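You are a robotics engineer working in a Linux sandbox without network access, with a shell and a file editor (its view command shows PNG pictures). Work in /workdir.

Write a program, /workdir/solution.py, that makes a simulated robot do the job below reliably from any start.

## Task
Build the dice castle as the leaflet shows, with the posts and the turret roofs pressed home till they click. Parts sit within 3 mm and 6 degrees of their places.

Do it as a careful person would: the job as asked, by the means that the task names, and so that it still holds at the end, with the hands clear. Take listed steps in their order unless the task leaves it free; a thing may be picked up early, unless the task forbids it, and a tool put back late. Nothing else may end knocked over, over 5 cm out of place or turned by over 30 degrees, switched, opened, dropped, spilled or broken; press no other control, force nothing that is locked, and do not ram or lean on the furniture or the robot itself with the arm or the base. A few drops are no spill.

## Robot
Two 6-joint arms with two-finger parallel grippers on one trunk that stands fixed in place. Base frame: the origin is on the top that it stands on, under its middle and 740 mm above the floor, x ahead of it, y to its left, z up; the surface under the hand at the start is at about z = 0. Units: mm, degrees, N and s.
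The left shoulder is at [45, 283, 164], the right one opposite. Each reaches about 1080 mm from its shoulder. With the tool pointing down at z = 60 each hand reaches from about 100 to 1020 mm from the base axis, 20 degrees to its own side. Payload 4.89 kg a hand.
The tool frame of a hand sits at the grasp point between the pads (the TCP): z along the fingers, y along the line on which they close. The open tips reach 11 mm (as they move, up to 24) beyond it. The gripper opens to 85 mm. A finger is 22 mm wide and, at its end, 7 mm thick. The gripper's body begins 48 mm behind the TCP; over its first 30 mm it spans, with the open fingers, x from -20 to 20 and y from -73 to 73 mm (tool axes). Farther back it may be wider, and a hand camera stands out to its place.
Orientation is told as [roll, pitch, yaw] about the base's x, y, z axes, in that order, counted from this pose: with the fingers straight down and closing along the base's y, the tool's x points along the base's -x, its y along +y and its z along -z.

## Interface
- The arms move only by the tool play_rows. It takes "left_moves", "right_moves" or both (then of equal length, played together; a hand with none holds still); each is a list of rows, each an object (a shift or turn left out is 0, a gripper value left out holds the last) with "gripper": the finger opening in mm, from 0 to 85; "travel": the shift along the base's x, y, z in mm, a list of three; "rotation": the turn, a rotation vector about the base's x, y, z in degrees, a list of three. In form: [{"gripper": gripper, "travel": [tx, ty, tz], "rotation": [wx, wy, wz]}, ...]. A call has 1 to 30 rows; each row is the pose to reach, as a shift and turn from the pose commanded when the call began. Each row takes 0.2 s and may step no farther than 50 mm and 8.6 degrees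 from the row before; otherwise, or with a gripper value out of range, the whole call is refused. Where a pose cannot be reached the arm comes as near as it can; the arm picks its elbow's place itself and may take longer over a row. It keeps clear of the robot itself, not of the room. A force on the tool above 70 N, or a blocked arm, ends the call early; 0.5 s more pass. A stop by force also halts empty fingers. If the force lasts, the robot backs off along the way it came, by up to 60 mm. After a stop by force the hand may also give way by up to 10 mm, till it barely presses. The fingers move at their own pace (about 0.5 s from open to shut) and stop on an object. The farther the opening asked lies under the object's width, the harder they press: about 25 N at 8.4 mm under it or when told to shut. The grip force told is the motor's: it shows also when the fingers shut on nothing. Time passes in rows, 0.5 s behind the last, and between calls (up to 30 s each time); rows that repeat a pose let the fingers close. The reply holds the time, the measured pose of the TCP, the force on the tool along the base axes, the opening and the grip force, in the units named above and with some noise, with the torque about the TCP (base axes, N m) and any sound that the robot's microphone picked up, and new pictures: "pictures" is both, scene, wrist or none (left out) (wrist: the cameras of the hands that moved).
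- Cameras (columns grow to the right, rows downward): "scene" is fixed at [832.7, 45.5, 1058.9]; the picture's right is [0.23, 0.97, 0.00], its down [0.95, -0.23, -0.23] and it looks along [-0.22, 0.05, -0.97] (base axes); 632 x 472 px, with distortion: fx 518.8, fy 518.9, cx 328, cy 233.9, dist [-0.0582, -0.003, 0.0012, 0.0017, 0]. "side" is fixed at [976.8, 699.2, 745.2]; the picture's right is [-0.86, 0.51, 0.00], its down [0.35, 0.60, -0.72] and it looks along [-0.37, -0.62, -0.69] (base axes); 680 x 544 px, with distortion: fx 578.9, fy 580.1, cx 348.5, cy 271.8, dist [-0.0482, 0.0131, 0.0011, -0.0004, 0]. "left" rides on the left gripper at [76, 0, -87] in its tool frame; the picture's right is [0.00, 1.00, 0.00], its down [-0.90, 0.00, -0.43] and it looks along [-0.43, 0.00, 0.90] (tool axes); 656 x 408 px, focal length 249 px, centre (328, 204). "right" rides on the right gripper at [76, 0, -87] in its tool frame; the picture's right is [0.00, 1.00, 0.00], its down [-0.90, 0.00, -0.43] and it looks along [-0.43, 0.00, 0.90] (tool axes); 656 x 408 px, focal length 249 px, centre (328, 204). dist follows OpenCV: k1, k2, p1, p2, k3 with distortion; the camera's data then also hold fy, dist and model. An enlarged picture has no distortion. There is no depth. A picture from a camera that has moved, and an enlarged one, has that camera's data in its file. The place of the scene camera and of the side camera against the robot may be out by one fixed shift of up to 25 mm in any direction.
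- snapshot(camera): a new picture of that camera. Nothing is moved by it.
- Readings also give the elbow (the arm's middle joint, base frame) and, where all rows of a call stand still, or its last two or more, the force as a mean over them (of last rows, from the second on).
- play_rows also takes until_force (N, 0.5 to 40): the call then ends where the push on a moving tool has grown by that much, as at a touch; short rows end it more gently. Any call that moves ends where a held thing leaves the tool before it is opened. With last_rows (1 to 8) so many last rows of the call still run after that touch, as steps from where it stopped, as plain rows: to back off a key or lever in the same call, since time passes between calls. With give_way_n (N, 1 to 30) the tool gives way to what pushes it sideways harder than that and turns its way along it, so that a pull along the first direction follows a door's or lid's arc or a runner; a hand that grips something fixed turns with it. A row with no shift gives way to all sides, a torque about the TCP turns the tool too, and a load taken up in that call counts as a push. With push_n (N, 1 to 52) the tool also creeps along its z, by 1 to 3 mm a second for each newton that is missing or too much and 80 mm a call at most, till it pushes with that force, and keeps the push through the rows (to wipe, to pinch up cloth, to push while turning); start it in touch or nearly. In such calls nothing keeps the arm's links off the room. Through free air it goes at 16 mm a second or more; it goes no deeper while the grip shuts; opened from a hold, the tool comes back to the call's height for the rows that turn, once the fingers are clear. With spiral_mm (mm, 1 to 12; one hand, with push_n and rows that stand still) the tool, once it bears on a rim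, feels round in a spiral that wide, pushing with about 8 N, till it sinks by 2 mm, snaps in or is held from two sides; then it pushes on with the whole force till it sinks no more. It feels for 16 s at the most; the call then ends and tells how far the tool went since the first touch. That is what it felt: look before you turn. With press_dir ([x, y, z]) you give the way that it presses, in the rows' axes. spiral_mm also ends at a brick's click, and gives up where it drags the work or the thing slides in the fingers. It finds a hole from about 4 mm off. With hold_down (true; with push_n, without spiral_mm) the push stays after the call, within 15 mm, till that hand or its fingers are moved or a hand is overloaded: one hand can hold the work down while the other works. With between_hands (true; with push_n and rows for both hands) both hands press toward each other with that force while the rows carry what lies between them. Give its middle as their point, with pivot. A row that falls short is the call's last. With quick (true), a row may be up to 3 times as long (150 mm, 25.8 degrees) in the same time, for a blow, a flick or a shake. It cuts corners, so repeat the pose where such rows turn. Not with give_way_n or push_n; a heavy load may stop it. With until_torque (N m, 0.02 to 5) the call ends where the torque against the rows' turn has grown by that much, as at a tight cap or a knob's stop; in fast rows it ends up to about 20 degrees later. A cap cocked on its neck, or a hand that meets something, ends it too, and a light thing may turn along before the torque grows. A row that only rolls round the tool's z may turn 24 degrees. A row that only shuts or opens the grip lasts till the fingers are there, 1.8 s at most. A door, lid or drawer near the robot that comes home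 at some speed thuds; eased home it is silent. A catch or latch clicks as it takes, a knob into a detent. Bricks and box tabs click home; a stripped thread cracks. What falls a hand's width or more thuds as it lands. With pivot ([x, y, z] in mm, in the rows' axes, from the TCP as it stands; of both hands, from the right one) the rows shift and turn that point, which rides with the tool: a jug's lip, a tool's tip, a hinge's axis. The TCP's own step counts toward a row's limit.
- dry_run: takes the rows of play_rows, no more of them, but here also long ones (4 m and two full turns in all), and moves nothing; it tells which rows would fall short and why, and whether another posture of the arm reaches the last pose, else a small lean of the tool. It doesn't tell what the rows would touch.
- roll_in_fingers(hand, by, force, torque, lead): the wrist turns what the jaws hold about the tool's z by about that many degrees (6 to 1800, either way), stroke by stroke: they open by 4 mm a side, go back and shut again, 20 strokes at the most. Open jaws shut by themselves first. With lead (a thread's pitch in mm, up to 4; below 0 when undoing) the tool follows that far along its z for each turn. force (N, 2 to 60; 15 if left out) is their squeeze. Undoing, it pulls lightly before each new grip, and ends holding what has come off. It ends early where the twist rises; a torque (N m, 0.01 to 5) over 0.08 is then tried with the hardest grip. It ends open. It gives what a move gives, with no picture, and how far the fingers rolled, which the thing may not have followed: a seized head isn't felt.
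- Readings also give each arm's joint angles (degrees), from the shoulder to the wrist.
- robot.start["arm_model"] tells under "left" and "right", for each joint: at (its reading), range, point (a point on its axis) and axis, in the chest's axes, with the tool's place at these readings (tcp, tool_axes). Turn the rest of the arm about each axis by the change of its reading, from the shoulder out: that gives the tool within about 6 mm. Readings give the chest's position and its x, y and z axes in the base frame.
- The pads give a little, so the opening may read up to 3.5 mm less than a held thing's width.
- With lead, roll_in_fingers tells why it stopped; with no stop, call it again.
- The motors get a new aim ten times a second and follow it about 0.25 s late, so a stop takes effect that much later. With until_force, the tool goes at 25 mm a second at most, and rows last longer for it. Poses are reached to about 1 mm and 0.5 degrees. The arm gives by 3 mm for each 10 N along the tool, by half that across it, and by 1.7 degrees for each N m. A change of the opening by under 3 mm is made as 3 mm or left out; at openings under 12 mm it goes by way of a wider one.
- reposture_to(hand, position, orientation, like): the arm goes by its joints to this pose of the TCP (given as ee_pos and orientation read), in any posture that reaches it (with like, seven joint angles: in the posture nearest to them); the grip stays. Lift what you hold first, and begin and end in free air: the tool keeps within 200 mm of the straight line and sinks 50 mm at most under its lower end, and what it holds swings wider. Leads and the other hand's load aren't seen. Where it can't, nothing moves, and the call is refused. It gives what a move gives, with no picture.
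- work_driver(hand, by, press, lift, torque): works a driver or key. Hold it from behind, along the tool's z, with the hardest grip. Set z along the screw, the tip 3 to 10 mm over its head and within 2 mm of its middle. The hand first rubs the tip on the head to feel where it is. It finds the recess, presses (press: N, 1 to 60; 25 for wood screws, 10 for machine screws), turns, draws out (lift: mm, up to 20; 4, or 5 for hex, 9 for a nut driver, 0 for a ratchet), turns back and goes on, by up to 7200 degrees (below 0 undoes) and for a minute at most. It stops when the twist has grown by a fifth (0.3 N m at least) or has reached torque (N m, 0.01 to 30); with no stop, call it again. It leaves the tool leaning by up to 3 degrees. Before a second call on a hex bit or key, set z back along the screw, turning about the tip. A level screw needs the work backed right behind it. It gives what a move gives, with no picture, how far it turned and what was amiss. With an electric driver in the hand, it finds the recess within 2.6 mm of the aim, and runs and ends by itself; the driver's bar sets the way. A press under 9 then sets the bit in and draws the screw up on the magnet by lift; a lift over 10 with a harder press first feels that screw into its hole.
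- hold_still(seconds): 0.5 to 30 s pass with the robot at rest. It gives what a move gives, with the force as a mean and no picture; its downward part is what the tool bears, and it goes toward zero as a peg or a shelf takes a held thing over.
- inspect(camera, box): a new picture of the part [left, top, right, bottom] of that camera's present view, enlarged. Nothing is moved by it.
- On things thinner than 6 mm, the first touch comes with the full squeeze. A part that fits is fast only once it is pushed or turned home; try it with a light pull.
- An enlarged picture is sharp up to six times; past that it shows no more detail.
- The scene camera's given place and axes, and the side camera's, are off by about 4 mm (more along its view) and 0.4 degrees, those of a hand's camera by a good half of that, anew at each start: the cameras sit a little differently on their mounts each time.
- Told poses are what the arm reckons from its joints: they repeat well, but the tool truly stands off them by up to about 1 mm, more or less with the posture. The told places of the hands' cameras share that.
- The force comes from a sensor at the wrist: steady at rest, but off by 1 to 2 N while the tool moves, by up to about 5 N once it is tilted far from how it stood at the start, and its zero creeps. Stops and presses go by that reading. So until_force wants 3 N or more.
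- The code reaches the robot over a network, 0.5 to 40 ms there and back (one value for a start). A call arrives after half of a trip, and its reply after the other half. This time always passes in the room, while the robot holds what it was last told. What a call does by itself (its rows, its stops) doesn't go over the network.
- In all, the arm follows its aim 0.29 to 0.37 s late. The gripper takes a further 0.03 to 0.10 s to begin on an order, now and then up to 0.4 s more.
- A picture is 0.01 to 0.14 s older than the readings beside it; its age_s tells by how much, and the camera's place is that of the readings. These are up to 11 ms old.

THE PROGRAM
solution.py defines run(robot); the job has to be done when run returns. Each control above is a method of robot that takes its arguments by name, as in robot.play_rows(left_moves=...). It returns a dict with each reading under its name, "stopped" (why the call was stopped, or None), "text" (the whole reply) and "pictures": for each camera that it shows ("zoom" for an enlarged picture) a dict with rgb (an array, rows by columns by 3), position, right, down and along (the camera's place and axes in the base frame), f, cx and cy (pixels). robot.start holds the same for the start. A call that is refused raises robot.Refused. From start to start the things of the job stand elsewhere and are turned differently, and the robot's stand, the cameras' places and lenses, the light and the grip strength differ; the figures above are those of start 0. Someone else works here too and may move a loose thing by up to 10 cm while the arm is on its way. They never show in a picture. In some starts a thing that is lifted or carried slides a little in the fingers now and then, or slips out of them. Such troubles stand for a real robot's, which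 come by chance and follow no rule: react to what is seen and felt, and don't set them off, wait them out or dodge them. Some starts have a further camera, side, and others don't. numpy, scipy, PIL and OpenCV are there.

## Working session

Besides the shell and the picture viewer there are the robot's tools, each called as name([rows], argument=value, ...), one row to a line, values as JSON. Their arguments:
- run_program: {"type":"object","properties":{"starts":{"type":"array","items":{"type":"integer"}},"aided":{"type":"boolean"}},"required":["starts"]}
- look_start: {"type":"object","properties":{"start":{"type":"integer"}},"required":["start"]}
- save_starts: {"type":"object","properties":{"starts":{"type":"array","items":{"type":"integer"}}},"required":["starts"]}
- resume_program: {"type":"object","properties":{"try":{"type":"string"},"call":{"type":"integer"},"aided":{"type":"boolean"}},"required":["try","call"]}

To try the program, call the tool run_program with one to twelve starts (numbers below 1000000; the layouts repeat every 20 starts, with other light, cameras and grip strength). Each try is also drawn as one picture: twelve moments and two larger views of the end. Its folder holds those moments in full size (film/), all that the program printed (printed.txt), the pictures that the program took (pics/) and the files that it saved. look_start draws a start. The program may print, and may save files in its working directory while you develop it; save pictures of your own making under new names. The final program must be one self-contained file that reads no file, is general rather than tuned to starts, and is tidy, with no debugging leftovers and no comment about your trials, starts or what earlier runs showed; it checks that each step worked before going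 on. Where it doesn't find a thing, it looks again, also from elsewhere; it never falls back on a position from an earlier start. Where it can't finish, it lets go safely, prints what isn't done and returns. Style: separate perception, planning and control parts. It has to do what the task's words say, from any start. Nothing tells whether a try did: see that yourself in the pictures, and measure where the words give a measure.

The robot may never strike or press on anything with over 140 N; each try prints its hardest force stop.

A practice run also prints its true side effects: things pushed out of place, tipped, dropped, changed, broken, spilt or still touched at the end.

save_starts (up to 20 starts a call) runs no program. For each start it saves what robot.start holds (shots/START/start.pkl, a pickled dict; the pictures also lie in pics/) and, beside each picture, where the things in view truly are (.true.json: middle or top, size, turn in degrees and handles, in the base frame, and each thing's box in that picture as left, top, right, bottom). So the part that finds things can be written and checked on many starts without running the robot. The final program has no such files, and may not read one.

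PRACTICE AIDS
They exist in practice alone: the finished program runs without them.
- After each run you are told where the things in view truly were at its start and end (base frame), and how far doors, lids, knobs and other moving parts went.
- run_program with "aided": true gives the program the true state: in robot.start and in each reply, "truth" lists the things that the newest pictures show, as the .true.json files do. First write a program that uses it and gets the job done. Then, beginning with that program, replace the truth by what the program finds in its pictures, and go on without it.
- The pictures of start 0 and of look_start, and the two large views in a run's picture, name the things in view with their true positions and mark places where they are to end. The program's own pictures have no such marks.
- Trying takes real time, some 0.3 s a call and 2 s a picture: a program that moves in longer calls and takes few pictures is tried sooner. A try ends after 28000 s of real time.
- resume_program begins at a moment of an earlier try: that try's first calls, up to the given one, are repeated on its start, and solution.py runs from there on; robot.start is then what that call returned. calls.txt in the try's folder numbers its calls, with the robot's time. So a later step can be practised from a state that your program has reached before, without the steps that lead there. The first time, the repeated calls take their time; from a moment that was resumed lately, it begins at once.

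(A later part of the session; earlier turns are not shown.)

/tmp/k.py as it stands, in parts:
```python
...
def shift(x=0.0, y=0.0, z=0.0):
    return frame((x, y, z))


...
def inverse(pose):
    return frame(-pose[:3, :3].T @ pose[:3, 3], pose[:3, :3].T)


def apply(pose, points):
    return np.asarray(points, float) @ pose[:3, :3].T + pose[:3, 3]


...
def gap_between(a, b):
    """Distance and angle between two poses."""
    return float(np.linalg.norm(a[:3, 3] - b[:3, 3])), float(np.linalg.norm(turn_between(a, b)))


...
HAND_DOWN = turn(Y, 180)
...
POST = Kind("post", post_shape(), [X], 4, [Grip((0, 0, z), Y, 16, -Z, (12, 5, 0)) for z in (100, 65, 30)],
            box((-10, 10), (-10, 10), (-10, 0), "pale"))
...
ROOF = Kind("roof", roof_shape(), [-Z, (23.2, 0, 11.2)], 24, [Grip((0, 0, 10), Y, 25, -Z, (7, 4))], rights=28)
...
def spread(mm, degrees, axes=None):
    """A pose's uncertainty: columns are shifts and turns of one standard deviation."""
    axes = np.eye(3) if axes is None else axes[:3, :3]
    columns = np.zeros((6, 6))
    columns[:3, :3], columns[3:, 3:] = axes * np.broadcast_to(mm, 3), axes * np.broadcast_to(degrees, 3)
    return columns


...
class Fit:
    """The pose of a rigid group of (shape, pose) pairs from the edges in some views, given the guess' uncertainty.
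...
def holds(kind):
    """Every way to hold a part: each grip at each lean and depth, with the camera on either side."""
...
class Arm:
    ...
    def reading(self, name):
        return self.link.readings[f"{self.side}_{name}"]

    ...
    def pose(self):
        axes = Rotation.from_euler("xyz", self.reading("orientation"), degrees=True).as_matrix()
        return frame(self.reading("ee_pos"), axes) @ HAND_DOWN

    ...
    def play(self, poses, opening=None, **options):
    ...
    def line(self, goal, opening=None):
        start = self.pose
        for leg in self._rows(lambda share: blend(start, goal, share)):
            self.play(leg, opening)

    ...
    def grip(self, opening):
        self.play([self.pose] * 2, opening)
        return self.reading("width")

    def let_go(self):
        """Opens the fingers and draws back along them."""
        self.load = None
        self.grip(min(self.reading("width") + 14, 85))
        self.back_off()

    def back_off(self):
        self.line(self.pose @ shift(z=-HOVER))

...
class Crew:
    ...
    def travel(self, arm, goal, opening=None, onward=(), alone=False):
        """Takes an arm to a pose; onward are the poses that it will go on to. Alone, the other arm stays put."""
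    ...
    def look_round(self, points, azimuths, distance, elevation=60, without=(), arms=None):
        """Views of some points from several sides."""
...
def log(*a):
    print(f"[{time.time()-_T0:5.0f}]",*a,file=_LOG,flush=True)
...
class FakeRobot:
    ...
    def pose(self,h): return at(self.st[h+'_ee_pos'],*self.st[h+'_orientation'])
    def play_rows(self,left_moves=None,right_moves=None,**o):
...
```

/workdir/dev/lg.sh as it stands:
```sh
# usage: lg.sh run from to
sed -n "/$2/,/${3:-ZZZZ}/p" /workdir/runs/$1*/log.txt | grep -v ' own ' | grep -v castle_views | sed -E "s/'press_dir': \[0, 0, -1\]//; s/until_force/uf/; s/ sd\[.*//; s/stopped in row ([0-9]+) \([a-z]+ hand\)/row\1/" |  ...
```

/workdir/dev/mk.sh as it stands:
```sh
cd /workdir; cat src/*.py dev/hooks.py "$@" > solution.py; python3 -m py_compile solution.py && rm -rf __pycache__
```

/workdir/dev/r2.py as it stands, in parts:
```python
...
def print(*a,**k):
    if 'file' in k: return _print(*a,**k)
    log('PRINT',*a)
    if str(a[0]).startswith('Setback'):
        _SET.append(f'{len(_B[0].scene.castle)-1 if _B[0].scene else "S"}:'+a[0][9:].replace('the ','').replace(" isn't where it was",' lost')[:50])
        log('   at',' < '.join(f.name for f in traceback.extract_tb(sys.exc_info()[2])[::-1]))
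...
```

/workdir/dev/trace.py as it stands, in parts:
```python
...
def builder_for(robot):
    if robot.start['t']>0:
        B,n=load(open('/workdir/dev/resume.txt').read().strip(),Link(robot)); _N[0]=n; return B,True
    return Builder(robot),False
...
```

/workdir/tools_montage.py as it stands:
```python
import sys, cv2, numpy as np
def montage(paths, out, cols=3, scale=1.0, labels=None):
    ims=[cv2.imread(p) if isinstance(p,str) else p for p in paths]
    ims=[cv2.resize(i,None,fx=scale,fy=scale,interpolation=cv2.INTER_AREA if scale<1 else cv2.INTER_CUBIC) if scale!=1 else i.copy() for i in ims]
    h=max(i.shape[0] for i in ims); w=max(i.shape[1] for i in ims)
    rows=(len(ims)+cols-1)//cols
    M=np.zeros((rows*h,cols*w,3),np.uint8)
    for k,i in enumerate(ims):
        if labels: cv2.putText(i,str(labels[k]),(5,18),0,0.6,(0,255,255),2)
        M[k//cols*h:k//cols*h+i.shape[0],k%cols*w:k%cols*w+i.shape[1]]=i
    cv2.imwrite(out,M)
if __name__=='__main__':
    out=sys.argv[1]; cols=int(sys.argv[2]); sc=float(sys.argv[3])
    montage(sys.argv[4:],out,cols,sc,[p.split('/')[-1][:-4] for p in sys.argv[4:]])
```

run_program(starts=[5,7,3,8], aided=true)

```text
start 5: the program ran to its end; ended at 1344 s after 636 calls; force stops 0; side effects: none; picture: runs/012_start5/film.png
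truly, at the start (base frame, mm): dice ramp middle [615.0, -265.0, 26.0], turned 90.0 degrees; battlement ring middle [591.0, -165.0, 19.0], turned 17.0 degrees; gate wall middle [501.0, 175.0, 56.0], turned 90.0 degrees; plain wall middle [501.0, 275.0, 56.0], turned 90.0 degrees; window wall middle [530.0, 359.0, 62.0], turned -180.0 degrees; window wall middle [530.0, 419.0, 62.0], turned -180.0 degrees; orange baffle middle [634.0, 175.0, 46.0], turned 90.0 degrees; yellow baffle middle [631.0, 285.0, 58.0], turned 90.0 degrees; banner middle [730.0, 185.0, 44.0], turned 90.0 degrees; banner middle [730.0, 285.0, 44.0], turned 90.0 degrees; corner post middle [500.0, -95.0, 71.0], turned 90.0 degrees; corner post middle [500.0, -160.0, 71.0], turned 90.0 degrees; corner post middle [500.0, -225.0, 71.0], turned 90.0 degrees; corner post middle [500.0, -290.0, 71.0], turned 90.0 degrees; turret roof middle [708.0, -66.0, 14.0], turned -6.0 degrees; turret roof middle [410.0, -171.0, 8.0], turned -36.0 degrees
truly, at the end (base frame, mm): dice ramp middle [584.0, 35.0, 29.0], turned 89.0 degrees; battlement ring middle [584.0, 35.0, 145.0], turned 0.0 degrees; gate wall middle [620.0, 35.0, 70.0], turned 90.0 degrees; plain wall middle [548.0, 35.0, 70.0], turned 90.0 degrees; window wall middle [585.0, 71.0, 76.0], turned 180.0 degrees; window wall middle [584.0, -1.0, 76.0], turned 180.0 degrees; orange baffle middle [603.0, 34.0, 98.0], turned 90.0 degrees; yellow baffle middle [565.0, 35.0, 109.0], turned 90.0 degrees; banner middle [717.0, 81.0, 58.0], turned 91.0 degrees; banner middle [716.0, -13.0, 58.0], turned 90.0 degrees; corner post middle [620.0, 71.0, 75.0], turned 89.0 degrees; corner post middle [620.0, -1.0, 75.0], turned 90.0 degrees; corner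 post middle [548.0, -1.0, 75.0], turned 89.0 degrees; corner post middle [548.0, 71.0, 75.0], turned 90.0 degrees; turret roof middle [620.0, 71.0, 167.0], turned -106.0 degrees; turret roof middle [620.0, -1.0, 167.0], turned -100.0 degrees
BUILT clicks 4 ['17:castle has shifted', "17:banner isn't seen in fingers"]

start 7: the program ran to its end; ended at 812 s after 385 calls; force stops 0; side effects: tower roof1 is still touched; picture: runs/012_start7/film.png
truly, at the start (base frame, mm): dice ramp middle [615.0, -215.0, 26.0], turned 90.0 degrees; battlement ring middle [592.0, -81.0, 19.0], turned -152.0 degrees; gate wall middle [501.0, 225.0, 56.0], turned 90.0 degrees; plain wall middle [501.0, 325.0, 56.0], turned 90.0 degrees; window wall middle [530.0, 409.0, 62.0], turned -180.0 degrees; window wall middle [530.0, 469.0, 62.0], turned -180.0 degrees; orange baffle middle [701.0, 409.0, 24.0], turned -25.0 degrees; yellow baffle middle [631.0, 335.0, 58.0], turned 90.0 degrees; banner middle [730.0, 235.0, 44.0], turned 90.0 degrees; banner middle [730.0, 335.0, 44.0], turned 90.0 degrees; corner post middle [500.0, -45.0, 71.0], turned 90.0 degrees; corner post middle [500.0, -110.0, 71.0], turned 90.0 degrees; corner post middle [500.0, -175.0, 71.0], turned 90.0 degrees; corner post middle [500.0, -240.0, 71.0], turned 90.0 degrees; turret roof middle [683.0, -196.0, 14.0], turned 2.0 degrees; turret roof middle [738.0, -180.0, 14.0], turned 69.0 degrees
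truly, at the end (base frame, mm): dice ramp middle [583.0, 85.0, 29.0], turned 90.0 degrees; battlement ring middle [583.0, 85.0, 145.0], turned -179.0 degrees; gate wall middle [619.0, 85.0, 70.0], turned 91.0 degrees; plain wall middle [547.0, 84.0, 70.0], turned 90.0 degrees; window wall middle [584.0, 48.0, 76.0], turned 180.0 degrees; window wall middle [583.0, 120.0, 76.0], turned -180.0 degrees; orange baffle middle [603.0, 84.0, 98.0], turned 91.0 degrees; yellow baffle middle [563.0, 84.0, 109.0], turned 90.0 degrees; banner middle [729.0, 235.0, 44.0], turned 90.0 degrees; banner middle [729.0, 335.0, 44.0], turned 90.0 degrees; corner post middle [619.0, 120.0, 75.0], turned 91.0 degrees; corner post middle [547.0, 48.0, 75.0], turned 91.0 degrees; corner post middle [547.0, 120.0, 75.0], turned 90.0 degrees; corner post middle [619.0, 48.0, 75.0], turned 90.0 degrees; turret roof middle [683.0, -196.0, 14.0], turned 2.0 degrees; turret roof middle [737.0, -180.0, 39.0], turned 63.0 degrees
GAVE UP ['13:no free way for right arm', '13:no free way for right arm', '13:no free way for right arm', '13:no free way for right arm', '13:no free way for right arm', '13:no free way for right arm', '13:no free way for right arm', '13:no free way for right arm', '13:no free way for right arm', '13:no free way for right arm', '13:no free way for right arm', '13:no free way for right arm', '13:no free way for right arm', '13:no free way for right arm', '13:no free way for right arm', '13:no free way for right arm', '13:no free way for right arm', '13:no free way for right arm', '13:no free way for right arm', '13:no free way for right arm', '13:no free way for right arm', '13:no free way for right arm', '13:no free way for right arm', '13:no free way for right arm']

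start 3: the program ran to its end; ended at 1022 s after 419 calls; force stops 0; side effects: none; picture: runs/012_start3/film.png
truly, at the start (base frame, mm): dice ramp middle [467.0, -16.0, 20.0], turned 10.0 degrees; battlement ring middle [733.0, -18.0, 19.0], turned -143.0 degrees; gate wall middle [551.0, 275.0, 56.0], turned 90.0 degrees; plain wall middle [551.0, 375.0, 56.0], turned 90.0 degrees; window wall middle [580.0, 459.0, 62.0], turned -180.0 degrees; window wall middle [580.0, 519.0, 62.0], turned -180.0 degrees; orange baffle middle [690.0, 544.0, 24.0], turned 70.0 degrees; yellow baffle middle [681.0, 385.0, 58.0], turned 90.0 degrees; banner middle [780.0, 285.0, 44.0], turned 90.0 degrees; banner middle [780.0, 385.0, 44.0], turned 90.0 degrees; corner post middle [550.0, 5.0, 71.0], turned 90.0 degrees; corner post middle [550.0, -60.0, 71.0], turned 90.0 degrees; corner post middle [550.0, -125.0, 71.0], turned 90.0 degrees; corner post middle [550.0, -190.0, 71.0], turned 90.0 degrees; turret roof middle [444.0, -152.0, 8.0], turned 109.0 degrees; turret roof middle [584.0, -24.0, 14.0], turned -172.0 degrees
truly, at the end (base frame, mm): dice ramp middle [639.0, 139.0, 29.0], turned 89.0 degrees; battlement ring middle [736.0, -13.0, 19.0], turned -144.0 degrees; gate wall middle [675.0, 139.0, 70.0], turned 90.0 degrees; plain wall middle [603.0, 140.0, 70.0], turned 89.0 degrees; window wall middle [638.0, 104.0, 76.0], turned 179.0 degrees; window wall middle [640.0, 176.0, 76.0], turned 179.0 degrees; orange baffle middle [658.0, 140.0, 98.0], turned 90.0 degrees; yellow baffle middle [692.0, 376.0, 58.0], turned 89.0 degrees; banner middle [789.0, 290.0, 44.0], turned 84.0 degrees; banner middle [787.0, 341.0, 15.0],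 turned 84.0 degrees; corner post middle [603.0, 176.0, 75.0], turned 90.0 degrees; corner post middle [602.0, 104.0, 75.0], turned 90.0 degrees; corner post middle [675.0, 104.0, 75.0], turned 90.0 degrees; corner post middle [675.0, 175.0, 75.0], turned 89.0 degrees; turret roof middle [444.0, -152.0, 8.0], turned 109.0 degrees; turret roof middle [571.0, -28.0, 14.0], turned -106.0 degrees
GAVE UP ['0:no free way for left arm', '0:no free way for left arm', '0:no free way for left arm', '0:no free way for left arm', '0:no free way for left arm', '0:no free way for left arm', '0:no free way for left arm', '0:no free way for left arm', '0:no free way for left arm', '6:gate wall lost', '8:castle has shifted', '10:yellow baffle lost', '10:no yellow baffle can be reached', '10:no yellow baffle can be reached', '10:no yellow baffle can be reached', '10:no yellow baffle can be reached', '10:no yellow baffle can be reached', '10:yellow baffle lost', '10:no yellow baffle can be reached', '10:no yellow baffle can be reached', '10:no yellow baffle can be reached', '10:no yellow baffle can be reached', '10:no yellow baffle can be reached']

start 8: the program ran to its end; ended at 1225 s after 566 calls; force stops 0; side effects: none; picture: runs/012_start8/film.png
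truly, at the start (base frame, mm): dice ramp middle [578.0, -106.0, 26.0], turned 90.0 degrees; battlement ring middle [622.0, 1.0, 19.0], turned -102.0 degrees; gate wall middle [501.0, 325.0, 56.0], turned 90.0 degrees; plain wall middle [501.0, 425.0, 56.0], turned 90.0 degrees; window wall middle [530.0, 509.0, 62.0], turned -180.0 degrees; window wall middle [530.0, 569.0, 62.0], turned -180.0 degrees; orange baffle middle [634.0, 325.0, 46.0], turned 90.0 degrees; yellow baffle middle [631.0, 435.0, 58.0], turned 90.0 degrees; banner middle [730.0, 335.0, 44.0], turned 90.0 degrees; banner middle [730.0, 435.0, 44.0], turned 90.0 degrees; corner post middle [500.0, 55.0, 71.0], turned 90.0 degrees; corner post middle [500.0, -10.0, 71.0], turned 90.0 degrees; corner post middle [500.0, -75.0, 71.0], turned 90.0 degrees; corner post middle [500.0, -140.0, 71.0], turned 90.0 degrees; turret roof middle [638.0, -95.0, 14.0], turned -179.0 degrees; turret roof middle [730.0, -5.0, 23.0], turned 90.0 degrees
truly, at the end (base frame, mm): dice ramp middle [583.0, 184.0, 29.0], turned 90.0 degrees; battlement ring middle [584.0, 185.0, 145.0], turned -90.0 degrees; gate wall middle [620.0, 185.0, 70.0], turned 90.0 degrees; plain wall middle [548.0, 184.0, 70.0], turned 90.0 degrees; window wall middle [584.0, 148.0, 76.0], turned -180.0 degrees; window wall middle [584.0, 221.0, 76.0], turned -180.0 degrees; orange baffle middle [603.0, 185.0, 98.0], turned 90.0 degrees; yellow baffle middle [564.0, 185.0, 109.0], turned 90.0 degrees; banner middle [716.0, 138.0, 58.0], turned 90.0 degrees; banner middle [716.0, 232.0, 58.0], turned 90.0 degrees; corner post middle [620.0, 221.0, 75.0], turned 90.0 degrees; corner post middle [548.0, 221.0, 75.0], turned 90.0 degrees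; corner post middle [548.0, 148.0, 75.0], turned 90.0 degrees; corner post middle [620.0, 149.0, 75.0], turned 92.0 degrees; turret roof middle [548.0, 149.0, 167.0], turned 174.0 degrees; turret roof middle [548.0, 221.0, 167.0], turned 95.0 degrees
BUILT clicks 4 ['17:castle has shifted', '17:castle has shifted', '17:castle has shifted', '17:castle has shifted']
```

```bash
cd /workdir; sh dev/lg.sh 012_start8 "STEP 12" "STEP 14"; echo; sh dev/lg.sh 012_start8 "STEP 16" | head -60
```

```text
[  443] STEP 12 roof
[  454]   search ['roof'] 3 views -> [('[ 651.7 -102.    21.1] rpy[177.3  64.9 -27.2]', 'truth-model [ 0.   0.8 -0.1] tilt 115 turn None')]
[  459]   plan roof [ 651.7 -102.    21.1] rpy[177.3  64.9 -27.2] truth-model [ 0.   0.8 -0.1] tilt 115 turn None 4.9 r40w25_r47
[  462]    fit129 grasp roof v1 sup0.89 d[ 0.3  0.3 -0.1 -0.   0.3  0.1]
[  464]   #302 t666.1 r {'uf': 5} pos[631.7, -93.0, 31.8] F[-1.5, -0.2, 1.0] w38.8  
[  471]   #307 t681.1 r {'uf': 4} pos[598.7, -129.2, 33.4] F[-1.1, -0.4, 0.6] w24.5 row12: TOUCH 
[  486]   search ['roof'] 3 views -> [('[ 606.4 -129.     5.8] rpy[-0.2 -0.2 11.5]', 'truth-model [ 0.7 -0.   0.6] tilt 0 turn None')]
[  487]   plan roof [ 606.4 -129.     5.8] rpy[-0.2 -0.2 11.5] truth-model [ 0.7 -0.   0.6] tilt 0 turn None 0.3 l0w25>l0
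[  490]    fit130 grasp roof v1 sup0.94 d[-0.7  0.1  0.8  0.3  0.5 -1.4]
[  492]   #321 t722.2 l {'uf': 5} pos[605.3, -128.9, 34.2] F[-0.5, -0.1, 0.4] w39.1  
[  499]    fit134 sight_load roof v2 sup0.64 d[ 1.2  0.6 -0.3 -2.6 -0.  -0.3]
[  502]    fit138 sight_load roof v2 sup0.70 d[ 0.  -0.2  0.1  0.  -0.6  0.1]
[  505]   #331 t738.7 l {'uf': 6} pos[546.2, 147.2, 178.2] F[-0.4, 0.7, 1.7] w24.8 row11: TOUCH 
[  508]   #332 t741.0 l {'push_n': 32, } pos[547.0, 147.2, 172.9] F[-4.3, 2.2, 31.3] w24.8 heard: snap 
[  510]   #333 t742.4 l {'push_n': 2, } pos[545.8, 147.5, 173.3] F[0.0, -0.2, 1.2] w24.8  
[  513]    fit142 <lambda> roof v2 sup0.90 d[ 0.   0.1  0.2 -0.   0.1  0.1]
[  513]    truth-model [ 0.5 -0.7  0.4] tilt 0 turn None clicks 5
[  513] STATE 13 call 337 t 745.1
[  513] STEP 13 roof
[  527]   search ['roof'] 3 views -> [('[729.6  -4.5   5.4] rpy[ 0.2  0.  -4.6]', 'truth-model [ 0.4 -0.4  1. ] tilt 0 turn None')]
[  528]   plan roof [729.6  -4.5   5.4] rpy[ 0.2  0.  -4.6] truth-model [ 0.4 -0.4  1. ] tilt 0 turn None 0.3 l0w25>l0
[  531]    fit143 grasp roof v1 sup0.94 d[-0.6 -0.   1.3 -0.2  0.1 -0.8]
[  533]   #351 t786.1 l {'uf': 5} pos[729.5, -5.0, 33.8] F[-0.5, 0.0, 0.3] w38.8  
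[  541]    fit147 sight_load roof v2 sup0.83 d[ 0.5  0.7 -1.  -0.2  0.4 -0. ]
[  544]    fit151 sight_load roof v2 sup0.81 d[ 0.2 -0.2 -0.   0.1  0.3  0.1]
[  547]   #361 t804.7 l {'uf': 6} pos[546.1, 220.2, 179.2] F[-0.3, 0.0, 1.6] w23.6 row11: TOUCH 
[  550]   #362 t807.0 l {'push_n': 32, } pos[547.3, 220.2, 173.9] F[-4.4, 2.9, 30.3] w23.6 heard: snap 
[  553]   #363 t808.4 l {'push_n': 2, } pos[546.8, 219.9, 174.0] F[1.1, 0.8, 3.3] w23.6  
[  557]    fit155 <lambda> roof v2 sup0.91 d[-0.1  0.1  0.1  0.4  0.4 -1.3]
[  557]    truth-model [ 0.3 -0.7  0.4] tilt 0 turn None clicks 6
[  557] STATE 14 call 367 t 811.1
[  557] STEP 14 roof

[  669] STEP 16 banner
[  669]   plan banner [730.2 334.5  17.4] rpy[-0.2  0.2  0.8] truth-model [-0.3  0.4  0.6] tilt 0 turn None 0.0 l0w5>l0
[  673]    fit190 grasp banner v1 sup0.92 d[ 0.2  0.7 -1.   0.8 -0.1 -0.7]
[  675]   #470 t1049.5 l {'uf': 5} pos[731.3, 334.3, 83.3] F[-0.2, 0.2, 1.0] w26.7  
[  685]    fit192 sight_load banner v2 sup0.66 d[ 0.6 -1.2  0.2 -1.2  0.7 -0.4]
[  687]    fit194 sight_load banner v2 sup0.75 d[-0.4  0.7  0.5  0.3 -0.1  0.1]
[  690]   #480 t1066.8 l {'uf': 6} pos[715.0, 137.2, 96.7] F[0.2, -0.3, 1.2] w4.7 row15: TOUCH 
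[  693]    fit196 <lambda> banner v2 sup0.81 d[-0.1  0.2  1.5 -0.4 -0.1 -0.1]
[  693]    truth-model [-0.1  1.3  3. ] tilt 0 turn None clicks 4
[  693] STATE 17 call 484 t 1069.5
[  693] STEP 17 banner
[  693]   plan banner [730.3 434.8  17.9] rpy[-0.6  0.  -0.2] truth-model [-0.3 -0.1  0.1] tilt 0 turn None 0.0 l1w5>l0
[  696]    fit197 grasp banner v1 sup0.96 d[-0.8 -1.1 -1.2  0.5 -0.1  0.3]
[  698]   #489 t1083.0 l {'uf': 5} pos[728.6, 433.9, 83.9] F[-0.2, 0.1, 0.4] w27.9  
[  708] PRINT Setback: the castle has shifted
[  708] STATE 17a1 call 495 t 1094.5
[  712] PRINT Setback: the castle has shifted
[  712] STATE 17a2 call 499 t 1098.1
[  715] PRINT Setback: the castle has shifted
[  715] STATE 17a3 call 503 t 1101.6
[  719]   #505 t1108.1 l {'uf': 4} pos[728.3, 433.9, 95.6] F[0.2, -0.3, 1.4] w4.7 row3: TOUCH 
[  733]   search ['banner'] 3 views -> [('[729.7 434.6  16.2] rpy[ 0.  -0.1 -0.3]', 'truth-model [0.3 0.4 1.8] tilt 0 turn None')]
[  733]    saved search 201
[  733]   plan banner [729.7 434.6  16.2] rpy[ 0.  -0.1 -0.3] truth-model [0.3 0.4 1.8] tilt 0 turn None 0.0 l0w5>l0
[  737]    fit202 grasp banner v1 sup0.93 d[ 0.   0.  -0.4 -0.1  0.   0.7]
[  739]   #519 t1144.7 l {'uf': 5} pos[729.3, 435.0, 83.4] F[0.0, -0.2, 0.6] w27.9  
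[  747] PRINT Setback: the castle has shifted
[  747] STATE 17a4 call 525 t 1153.5
[  752]    fit205 sight_load banner v2 sup0.62 d[-0.1 -1.3  0.1 -0.2  0.7 -0.8]
[  754]    fit207 sight_load banner v2 sup0.67 d[ 0.   0.8 -1.6  0.4  0.   0. ]
[  757]    fit209 sight_load banner v2 sup0.68 d[-0.  -0.2  0.  -0.1 -0.   0.1]
[  764]   #536 t1165.2 l {'uf': 6} pos[714.3, 232.6, 97.0] F[0.0, -0.5, 0.9] w4.7 row15: TOUCH 
[  767]    fit211 <lambda> banner v2 sup0.80 d[-0.5 -0.7  0.1  1.8 -0.5 -0.5]
[  767]    truth-model [-0.2  0.2  3. ] tilt 0 turn None clicks 4
[  767] STATE 18 call 540 t 1167.9
[  771]   #542 t1175.2 l {'uf': 5} pos[545.3, 148.8, 206.9] F[-0.4, -0.2, 1.6] w0.0 row14: TOUCH 
[  775]   #543 t1177.5 l {'push_n': 38, } pos[546.5, 148.7, 206.5] F[-4.5, -0.2, 37.7] w0.0  
[  778]   #544 t1178.9 l {'push_n': 2, } pos[545.8, 148.9, 206.9] F[0.1, -0.9, 2.4] w0.0  
[  783]   #548 t1187.2 l {'uf': 5} pos[545.9, 221.6, 206.9] F[-1.0, -0.5, 1.2] w0.0 row14: TOUCH 
[  787]   #549 t1189.4 l {'push_n': 38, } pos[546.9, 221.4, 206.4] F[-4.7, 1.6, 37.2] w0.0  
[  790]   #550 t1190.9 l {'push_n': 2, } pos[545.6, 221.4, 207.1] F[-0.1, -0.3, 3.3] w0.0  
[  796]   #554 t1199.6 l {'uf': 5} pos[617.6, 148.8, 207.0] F[-0.4, -0.3, 1.3] w0.0 row15: TOUCH 
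[  800]   #555 t1201.8 l {'push_n': 38, } pos[620.5, 148.7, 206.6] F[-1.6, 0.2, 39.2] w0.0  
[  802]   #556 t1203.3 l {'push_n': 2, } pos[618.1, 148.7, 207.1] F[-0.2, -0.3, 3.1] w0.0  
[  807]   #560 t1211.8 l {'uf': 5} pos[617.9, 221.2, 207.1] F[-0.7, -0.3, 1.5] w0.0 row15: TOUCH 
[  811]   #561 t1214.0 l {'push_n': 38, } pos[619.8, 220.4, 206.2] F[-1.5, 1.2, 38.2] w0.0  
[  814]   #562 t1215.5 l {'push_n': 2, } pos[618.0, 220.7, 206.8] F[-0.7, -0.3, 3.2] w0.0  
```

```bash
cd /workdir; grep -E "heard|STEP" runs/012_start8/log.txt | sed -n '/STEP 12/,$p' | sed -E "s/'press_dir': \[0, 0, -1\]//" | cut -c1-170; echo; grep -E "heard|STEP" runs/012_start5/log.txt | sed -n '/STEP 12/,$p' | sed -E "s/'press_dir': \[0, 0, -1\]//" | cut -c1-170; grep -E "castle_views|Setback" runs/012_start8/log.txt | tail -14 | cut -c1-150; cd runs/012_start8;  python3 ../../tools_montage.py /workdir/m1.png 1 1 fit198.jpg fit199.jpg fit211.jpg
```

```text
[  443] STEP 12 roof
[  508]   #332 t741.0 l {'push_n': 32, } pos[547.0, 147.2, 172.9] F[-4.3, 2.2, 31.3] w24.8 heard: snap 
[  513] STEP 13 roof
[  550]   #362 t807.0 l {'push_n': 32, } pos[547.3, 220.2, 173.9] F[-4.4, 2.9, 30.3] w23.6 heard: snap 
[  557] STEP 14 roof
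[  588]   #390 t865.4 r {'push_n': 32, } pos[620.7, 148.3, 173.8] F[-6.2, -5.2, 32.8] w24.8 heard: snap 
[  593] STEP 15 roof
[  647]   #443 t997.9 l {'push_n': 32, } pos[620.2, 220.0, 174.3] F[-8.1, 2.1, 33.4] w24.5 heard: pop, snap, pop, pop 
[  658]   #452 t1013.7 l {'push_n': 38, } pos[620.2, 219.8, 206.2] F[-4.6, 2.6, 39.6] w0.0 heard: pop 
[  669] STEP 16 banner
[  693] STEP 17 banner

[  429] STEP 12 roof
[  461]   #307 t676.6 r {'push_n': 32, } pos[547.8, -0.8, 173.2] F[-5.5, -4.7, 31.8] w23.5 heard: snap 
[  469] STEP 13 roof
[  531]   #351 t787.4 r {'push_n': 32, } pos[548.8, 72.3, 173.2] F[-3.9, -3.3, 30.5] w24.4 heard: snap, pop, pop, pop 
[  534]   #353 t790.2 r {} pos[548.4, 71.8, 172.1] F[-0.2, -0.5, 0.1] w38.7 heard: snap, snap 
[  543]   #360 t804.1 r {'push_n': 38, } pos[546.9, 72.0, 205.7] F[-3.3, -2.2, 37.0] w0.0 heard: pop, pop 
[  558] STEP 14 roof
[  612]   #414 t936.8 l {'until_force': 6} pos[618.0, 0.5, 177.2] F[0.9, -0.3, 1.5] w24.4 heard: pop / stopped in row 11 (left hand): TOUCH 
[  614]   #415 t939.1 l {'push_n': 32, } pos[619.0, -0.4, 175.0] F[-3.2, 2.9, 31.3] w24.4 heard: snap, snap 
[  626]   #424 t957.9 l {'push_n': 38, } pos[620.2, -1.8, 206.4] F[-0.4, 0.2, 37.9] w0.0 heard: pop 
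[  639] STEP 15 roof
[  698]   #479 t1096.9 r {'push_n': 32, } pos[620.8, 71.5, 174.1] F[-6.7, -4.2, 30.7] w24.4 heard: snap, snap 
[  713]   #489 t1117.3 r {'push_n': 38, } pos[620.3, 72.3, 205.8] F[-1.6, -1.2, 37.4] w0.0 heard: pop 
[  729] STEP 16 banner
[  795] STEP 17 banner
[  708]    at castle_views < sight_load < insert < mount < _mount < persist
[  712]    fit199 castle_views base v2 sup0.69 d[ 0.1 -0.   2.6 -0.2 -0.   0. ] sd[0.1 0.2 0.1 0.1 0.1 0.1]
[  712] PRINT Setback: the castle has shifted
[  712]    at castle_views < sight_load < insert < mount < _mount < persist
[  715]    fit200 castle_views base v2 sup0.66 d[-0.3  0.2  2.7 -0.2 -0.  -0. ] sd[0.1 0.2 0.1 0.1 0.1 0.1]
[  715] PRINT Setback: the castle has shifted
[  715]    at castle_views < sight_load < insert < mount < _mount < persist
[  747]    fit203 castle_views base v2 sup0.69 d[ 0.1  0.   2.6 -0.2 -0.   0. ] sd[0.1 0.2 0.1 0.1 0.1 0.1]
[  747] PRINT Setback: the castle has shifted
[  747]    at castle_views < sight_load < insert < mount < _mount < persist
[  751]    fit204 castle_views base v2 sup0.72 d[ 0.2 -0.3  2.5 -0.2 -0.1 -0. ] sd[0.1 0.2 0.1 0.1 0.1 0.1]
[  754]    fit206 castle_views base v2 sup0.57 d[ 0.  -0.4  2.5 -0.3 -0.1 -0.2] sd[0.1 0.1 0.1 0.1 0.1 0.1]
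[  757]    fit208 castle_views base v2 sup0.58 d[ 0.2 -0.2  2.3 -0.3 -0.1 -0.2] sd[0.1 0.1 0.1 0.1 0.1 0.1]
[  767]    fit210 castle_views base v2 sup0.67 d[ 0.4 -1.2  2.9 -0.4  0.2  0.5] sd[0.1 0.1 0.1 0.1 0.1 0.1]
```

View /workdir/m1.png

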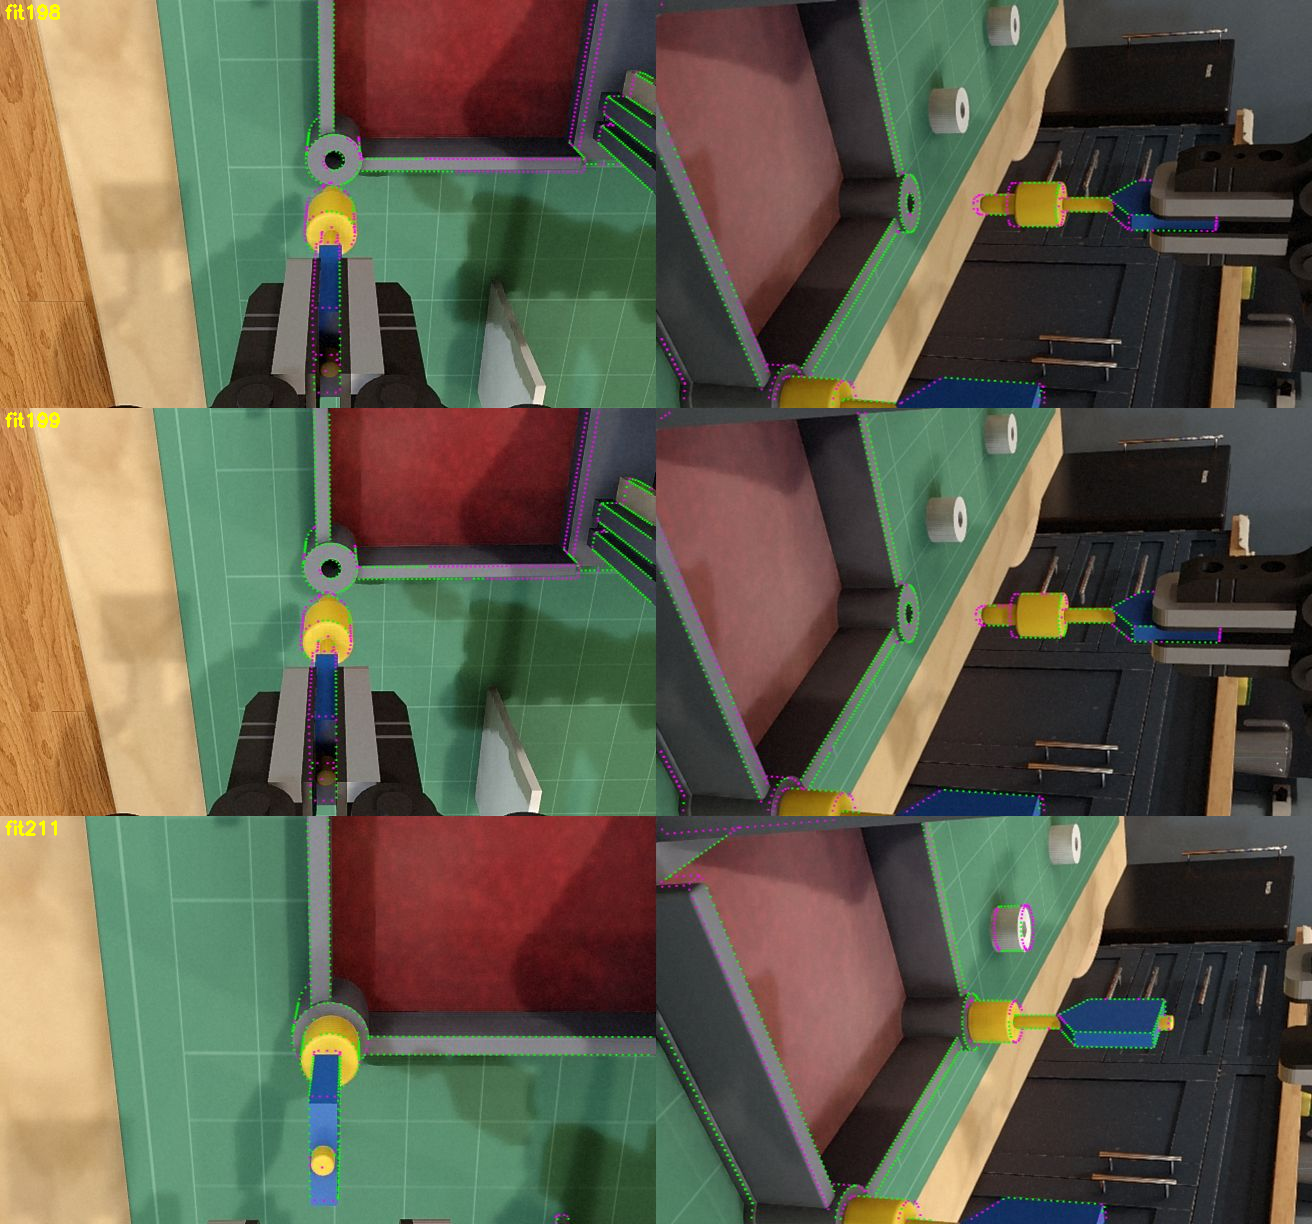

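```bash
cd /workdir; grep "STATE 15 " runs/012_start8/log.txt; cat > dev/r4.py <<'E'

def run(robot):
    B,resumed=builder_for(robot); crew=B.crew; sc=B.scene; link=crew.link; link.clicks=7
    roof=sc.castle[-1]; arm=crew.arms['right']
    hold=[h for h in holds(ROOF) if h.cost==0][0]
    tool=min((roof.pose@s@hold.tool for s in ROOF.symmetries),key=lambda t:gap_between(t,arm.pose)[1])
    crew.travel(arm,shift(z=40)@tool,39); arm.line(tool); arm.grip(0)
    arm.play([arm.pose]*3)
    F=lambda: np.array(arm.reading('wrist_force'))
    def step(d,label):
        r=robot.play_rows(right_moves=[{'travel':[float(v) for v in d]}]*3); link.readings=r
        h=[l for l in r['text'].split('\n') if l.startswith('heard')]
        log(label,np.round(d,1),'pos',np.round(arm.pose[:3,3]-tool[:3,3],1),'F',F(),*h)
    F0=np.array([-.5,-.3,0])
    def null(): return np.clip((F()-F0)*.12,-.6,.6)*(1,1,0)
    step([0,0,0],'start')
    for i in range(14):
        step(null()+(0,0,-1.2),'down')
        if F()[2]>36: break
    while F()[2]>6: step(null()+(0,0,2),'up')
    for ax in (X,Y):
        for i in range(5): step(.6*ax,'out')
        for i in range(10): step(-.6*ax,'back')
        for i in range(5): step(.6*ax,'home')
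    arm.let_go(); print(list(link.readings.keys()))
E
echo /workdir/runs/012_start8/state_15.pkl > dev/resume.txt; sh dev/mk.sh dev/trace.py dev/r4.py
```

```text
[  593] STATE 15 call 395 t 869.6
```

resume_program(try="012_start8", call=395)

```text
start 8: the program ran to its end; ended at 957 s after 68 calls; force stops 0; side effects: none; picture: runs/013_start8/film.png
truly, at the start (base frame, mm): dice ramp middle [578.0, -106.0, 26.0], turned 90.0 degrees; battlement ring middle [622.0, 1.0, 19.0], turned -102.0 degrees; gate wall middle [501.0, 325.0, 56.0], turned 90.0 degrees; plain wall middle [501.0, 425.0, 56.0], turned 90.0 degrees; window wall middle [530.0, 509.0, 62.0], turned -180.0 degrees; window wall middle [530.0, 569.0, 62.0], turned -180.0 degrees; orange baffle middle [634.0, 325.0, 46.0], turned 90.0 degrees; yellow baffle middle [631.0, 435.0, 58.0], turned 90.0 degrees; banner middle [730.0, 335.0, 44.0], turned 90.0 degrees; banner middle [730.0, 435.0, 44.0], turned 90.0 degrees; corner post middle [500.0, 55.0, 71.0], turned 90.0 degrees; corner post middle [500.0, -10.0, 71.0], turned 90.0 degrees; corner post middle [500.0, -75.0, 71.0], turned 90.0 degrees; corner post middle [500.0, -140.0, 71.0], turned 90.0 degrees; turret roof middle [638.0, -95.0, 14.0], turned -179.0 degrees; turret roof middle [730.0, -5.0, 23.0], turned 90.0 degrees
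truly, at the end (base frame, mm): dice ramp middle [583.0, 185.0, 29.0], turned 90.0 degrees; battlement ring middle [583.0, 185.0, 145.0], turned -90.0 degrees; gate wall middle [619.0, 185.0, 70.0], turned 90.0 degrees; plain wall middle [548.0, 184.0, 70.0], turned 90.0 degrees; window wall middle [583.0, 149.0, 76.0], turned 180.0 degrees; window wall middle [583.0, 221.0, 76.0], turned 180.0 degrees; orange baffle middle [603.0, 184.0, 98.0], turned 90.0 degrees; yellow baffle middle [564.0, 185.0, 109.0], turned 90.0 degrees; banner middle [730.0, 335.0, 44.0], turned 90.0 degrees; banner middle [730.0, 435.0, 44.0], turned 90.0 degrees; corner post middle [619.0, 221.0, 75.0], turned 90.0 degrees; corner post middle [547.0, 221.0, 75.0], turned 90.0 degrees; corner post middle [548.0, 149.0, 75.0], turned 91.0 degrees; corner post middle [620.0, 149.0, 75.0], turned 92.0 degrees; turret roof middle [547.0, 149.0, 167.0], turned 173.0 degrees; turret roof middle [548.0, 221.0, 167.0], turned 95.0 degrees
['stopped', 'text', 't', 'left_ee_pos', 'left_orientation', 'left_wrist_force', 'left_ft_torque', 'left_width', 'left_gripper_force', 'left_joint angles', 'left_elbow', 'right_ee_pos', 'right_orientation', 'right_wrist_force', 'right_ft_torque', 'right_width', 'right_gripper_force', 'right_joint angles', 'right_elbow', "right joints allow a turn about the tool's z of", 'chest position', 'chest axes', 'pictures']
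```

```bash
cd /workdir; cat runs/013_start8/log.txt | cut -c8-120 | sed -E 's/ +/ /g'
```

```text
 start [0 0 0] pos [-0.4 -0.3 0.6] F [-0.5 0.7 1.2]
 down [ 0. 0.1 -1.2] pos [-0.4 -0.3 0.6] F [-0.6 0.4 4.5]
 down [-0. 0.1 -1.2] pos [-0.3 -0.3 0.6] F [-0.7 0.1 6.4]
 down [-0. 0. -1.2] pos [-0.3 -0.3 0.6] F [-1. 0.1 8.4]
 down [-0.1 0. -1.2] pos [-0.3 -0.2 0.5] F [-1.2 -0.2 10.4]
 down [-0.1 0. -1.2] pos [-0.2 -0.2 0.5] F [-1.5 -0.4 12.3]
 down [-0.1 -0. -1.2] pos [-0.1 -0.1 0.5] F [-2.1 -0.9 15.6] heard: pop
 down [-0.2 -0.1 -1.2] pos [-0.3 -0. 0.5] F [-0.6 -0.6 17.2] heard: snap
 down [-0. -0. -1.2] pos [-0. 0.1 0.2] F [-2. -1.2 18.8] heard: pop
 down [-0.2 -0.1 -1.2] pos [-0.1 0.1 -0.1] F [-1.3 -1.5 20.4]
 down [-0.1 -0.1 -1.2] pos [-0.1 0.3 -0.7] F [-1.5 -1.8 21.5]
 down [-0.1 -0.2 -1.2] pos [-0.1 0.1 -0.6] F [-1.4 0.4 22.4] heard: snap
 down [-0.1 0.1 -1.2] pos [-0.1 -0.2 -2.2] F [-1.8 0.6 23.3]
 down [-0.2 0.1 -1.2] pos [ 0.1 -0. -3.3] F [-1.4 -1.7 22.4]
 down [-0.1 -0.2 -1.2] pos [-0.2 -0.2 -3.3] F [ 0.5 0.5 23.4]
 up [0.1 0.1 2. ] pos [ 0.1 -0.2 -3.3] F [-0.7 0.6 21.9]
 up [-0. 0.1 2. ] pos [ 0.1 -0. -3.3] F [-0.9 -1.5 18.6]
 up [-0. -0.1 2. ] pos [-0. -0.2 -3.3] F [-0.4 1.3 14.9]
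 up [0. 0.2 2. ] pos [-0. -0. -3.3] F [ 0. -0.7 11.3]
 up [ 0.1 -0. 2. ] pos [-0. -0. -3.3] F [ 0.7 -0.5 7.8]
 up [ 0.1 -0. 2. ] pos [-0.9 -0.2 -3.4] F [0.7 0.5 3.1] heard: pop, pop, pop
 out [0.6 0. 0. ] pos [-1. -0.2 -3.4] F [0.7 0.7 3.2]
 out [0.6 0. 0. ] pos [-0.1 -0.3 -3.6] F [-0.3 0.7 3.9]
 out [0.6 0. 0. ] pos [ 0.4 0.1 -3.6] F [-1.7 0.4 6. ]
 out [0.6 0. 0. ] pos [ 0.4 0.1 -3.6] F [-1.5 0.3 6. ]
 out [0.6 0. 0. ] pos [ 1.3 -0.1 -3.3] F [-1.3 0.2 6. ] heard: pop
 back [-0.6 -0. -0. ] pos [ 1.3 -0.1 -3.3] F [-1.4 0.3 6. ]
 back [-0.6 -0. -0. ] pos [ 0.3 -0. -3.4] F [-0.8 0. 5.2]
 back [-0.6 -0. -0. ] pos [ 0.3 -0. -3.4] F [-0.9 0.2 5.1]
 back [-0.6 -0. -0. ] pos [-0.7 -0.3 -3.4] F [0.2 0.4 2.9]
 back [-0.6 -0. -0. ] pos [-0.7 -0.3 -3.4] F [0.2 0.5 3.1]
 back [-0.6 -0. -0. ] pos [-1.3 -0. -3.5] F [0.3 0.3 3. ]
 back [-0.6 -0. -0. ] pos [-1.8 -0.1 -3.4] F [0.9 0.1 4.6]
 back [-0.6 -0. -0. ] pos [-2.4 -0.1 -3.3] F [0.8 0.2 4.5]
 back [-0.6 -0. -0. ] pos [-2.9 -0.2 -3.1] F [ 0.8 -0.1 4.6]
 back [-0.6 -0. -0. ] pos [-3.4 -0.2 -3.1] F [0.8 0.1 4.5]
 home [0.6 0. 0. ] pos [-3.4 -0.2 -3.1] F [0.6 0. 4.5]
 home [0.6 0. 0. ] pos [-3. -0.1 -3.1] F [ 0.7 -0.4 4.4]
 home [0.6 0. 0. ] pos [-2.3 -0.2 -3.4] F [0.8 0.3 4.3]
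 home [0.6 0. 0. ] pos [-1.9 -0.1 -3.5] F [ 0.8 -0.1 4.5]
 home [0.6 0. 0. ] pos [-1.1 -0. -3.3] F [0.3 0.9 2.9]
 out [0. 0.6 0. ] pos [-1.1 -0. -3.3] F [0.1 0.9 2.8]
 out [0. 0.6 0. ] pos [-1.3 0.5 -3.4] F [ 0.6 -0.3 3.5]
 out [0. 0.6 0. ] pos [-1.3 0.5 -3.4] F [ 0.8 -0.2 3.4]
 out [0. 0.6 0. ] pos [-1.2 1.5 -3.1] F [ 0.7 -0.7 5.2]
 out [0. 0.6 0. ] pos [-1. 2.5 -3.1] F [ 0.3 -0.7 5.4]
 back [-0. -0.6 -0. ] pos [-1.1 1.3 -3.2] F [ 0.5 -0.3 5.1]
 back [-0. -0.6 -0. ] pos [-1.1 1.3 -3.2] F [ 0.3 -0.4 5.2]
 back [-0. -0.6 -0. ] pos [-0.8 0.3 -3.3] F [0. 0. 5.4]
 back [-0. -0.6 -0. ] pos [-0.8 0.3 -3.3] F [ 0. -0.2 5. ]
 back [-0. -0.6 -0. ] pos [-0.8 -0.4 -3.4] F [-0.2 1.1 3.6]
 back [-0. -0.6 -0. ] pos [-0.8 -0.4 -3.4] F [-0.3 1. 3.4]
 back [-0. -0.6 -0. ] pos [-1.1 -1. -3.4] F [-0.7 1.4 5.2]
 back [-0. -0.6 -0. ] pos [-1.1 -1.5 -3.3] F [-0.7 1.4 5.3]
 back [-0. -0.6 -0. ] pos [-0.9 -2.3 -3.3] F [-0.6 1.5 4.9]
 back [-0. -0.6 -0. ] pos [-0.9 -2.8 -3.2] F [-0.8 1.3 5. ]
 home [0. 0.6 0. ] pos [-1.1 -2.6 -3.1] F [-0.7 1.2 5. ]
 home [0. 0.6 0. ] pos [-0.8 -2. -3.2] F [-0.2 1.3 4.9]
 home [0. 0.6 0. ] pos [-0.9 -1.6 -3.2] F [-0.4 1.2 5. ]
 home [0. 0.6 0. ] pos [-1. -1.1 -3.3] F [-0.3 1.3 4.8]
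 home [0. 0.6 0. ] pos [-1.3 -0.5 -3.2] F [0. 1.2 5. ]
 #401 t955.8 r {} pos[617.2, 148.0, 173.9] F[0.0, 0.5, 0.3] w38.8 heard: snap 
```

```bash
cd /workdir; grep "STATE 5 " runs/012_start8/log.txt; cat > dev/r5.py <<'E'

def run(robot):
    B,resumed=builder_for(robot); crew=B.crew; sc=B.scene; link=crew.link
    arm=crew.arms['right']; F=lambda: np.array(arm.reading('wrist_force')); ref=[None]
    def step(d,label):
        r=robot.play_rows(right_moves=[{'travel':[float(v) for v in d]}]*3); link.readings=r
        h=[l for l in r['text'].split('\n') if l.startswith('heard')]
        log(label,np.round(arm.pose[:3,3]-ref[0],1),F(),*h)
    def measure(post):
        views=crew.look_round(apply(post.pose,post.shape.vertices),(20,290),190,25,without=[post],arms=[arm])
        for v in views:
            own=Fit([sc.castle[0]],spread(2,.4),[v],sc.castle[1:]); v.camera=inverse(own.motion)@v.camera
        Fit([post],spread(1,1),views,[t for t in sc.castle if t is not post])
    post=sc.castle[4]
    tool=shift(*post.pose[:3,3])@shift(-22,0,100+24)@HAND_DOWN
    crew.travel(arm,shift(z=50)@tool,0); arm.line(tool); ref[0]=tool[:3,3]
    step([0,0,0],'start')
    for i in range(14): step(.7*X,'side')
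    for i in range(7): step(-1.4*X,'back')
    arm.back_off(); measure(post)
    post=sc.castle[5]; hold=[h for h in holds(POST) if h.cost==0][0]
    tool=min((post.pose@s@hold.tool for s in POST.symmetries),key=lambda t:gap_between(t,HAND_DOWN)[1])
    crew.travel(arm,shift(z=50)@tool,30); arm.line(tool); arm.grip(0); ref[0]=tool[:3,3]
    for i in range(7): step(.8*Z,'pull')
    for i in range(13): step(-1.3*Z,'push')
    for i in range(4): step(2.5*Z,'ease')
    arm.let_go()
E
echo /workdir/runs/012_start8/state_5.pkl > dev/resume.txt; sh dev/mk.sh dev/trace.py dev/r5.py
```

```text
[  234] STATE 5 call 148 t 309.2
```

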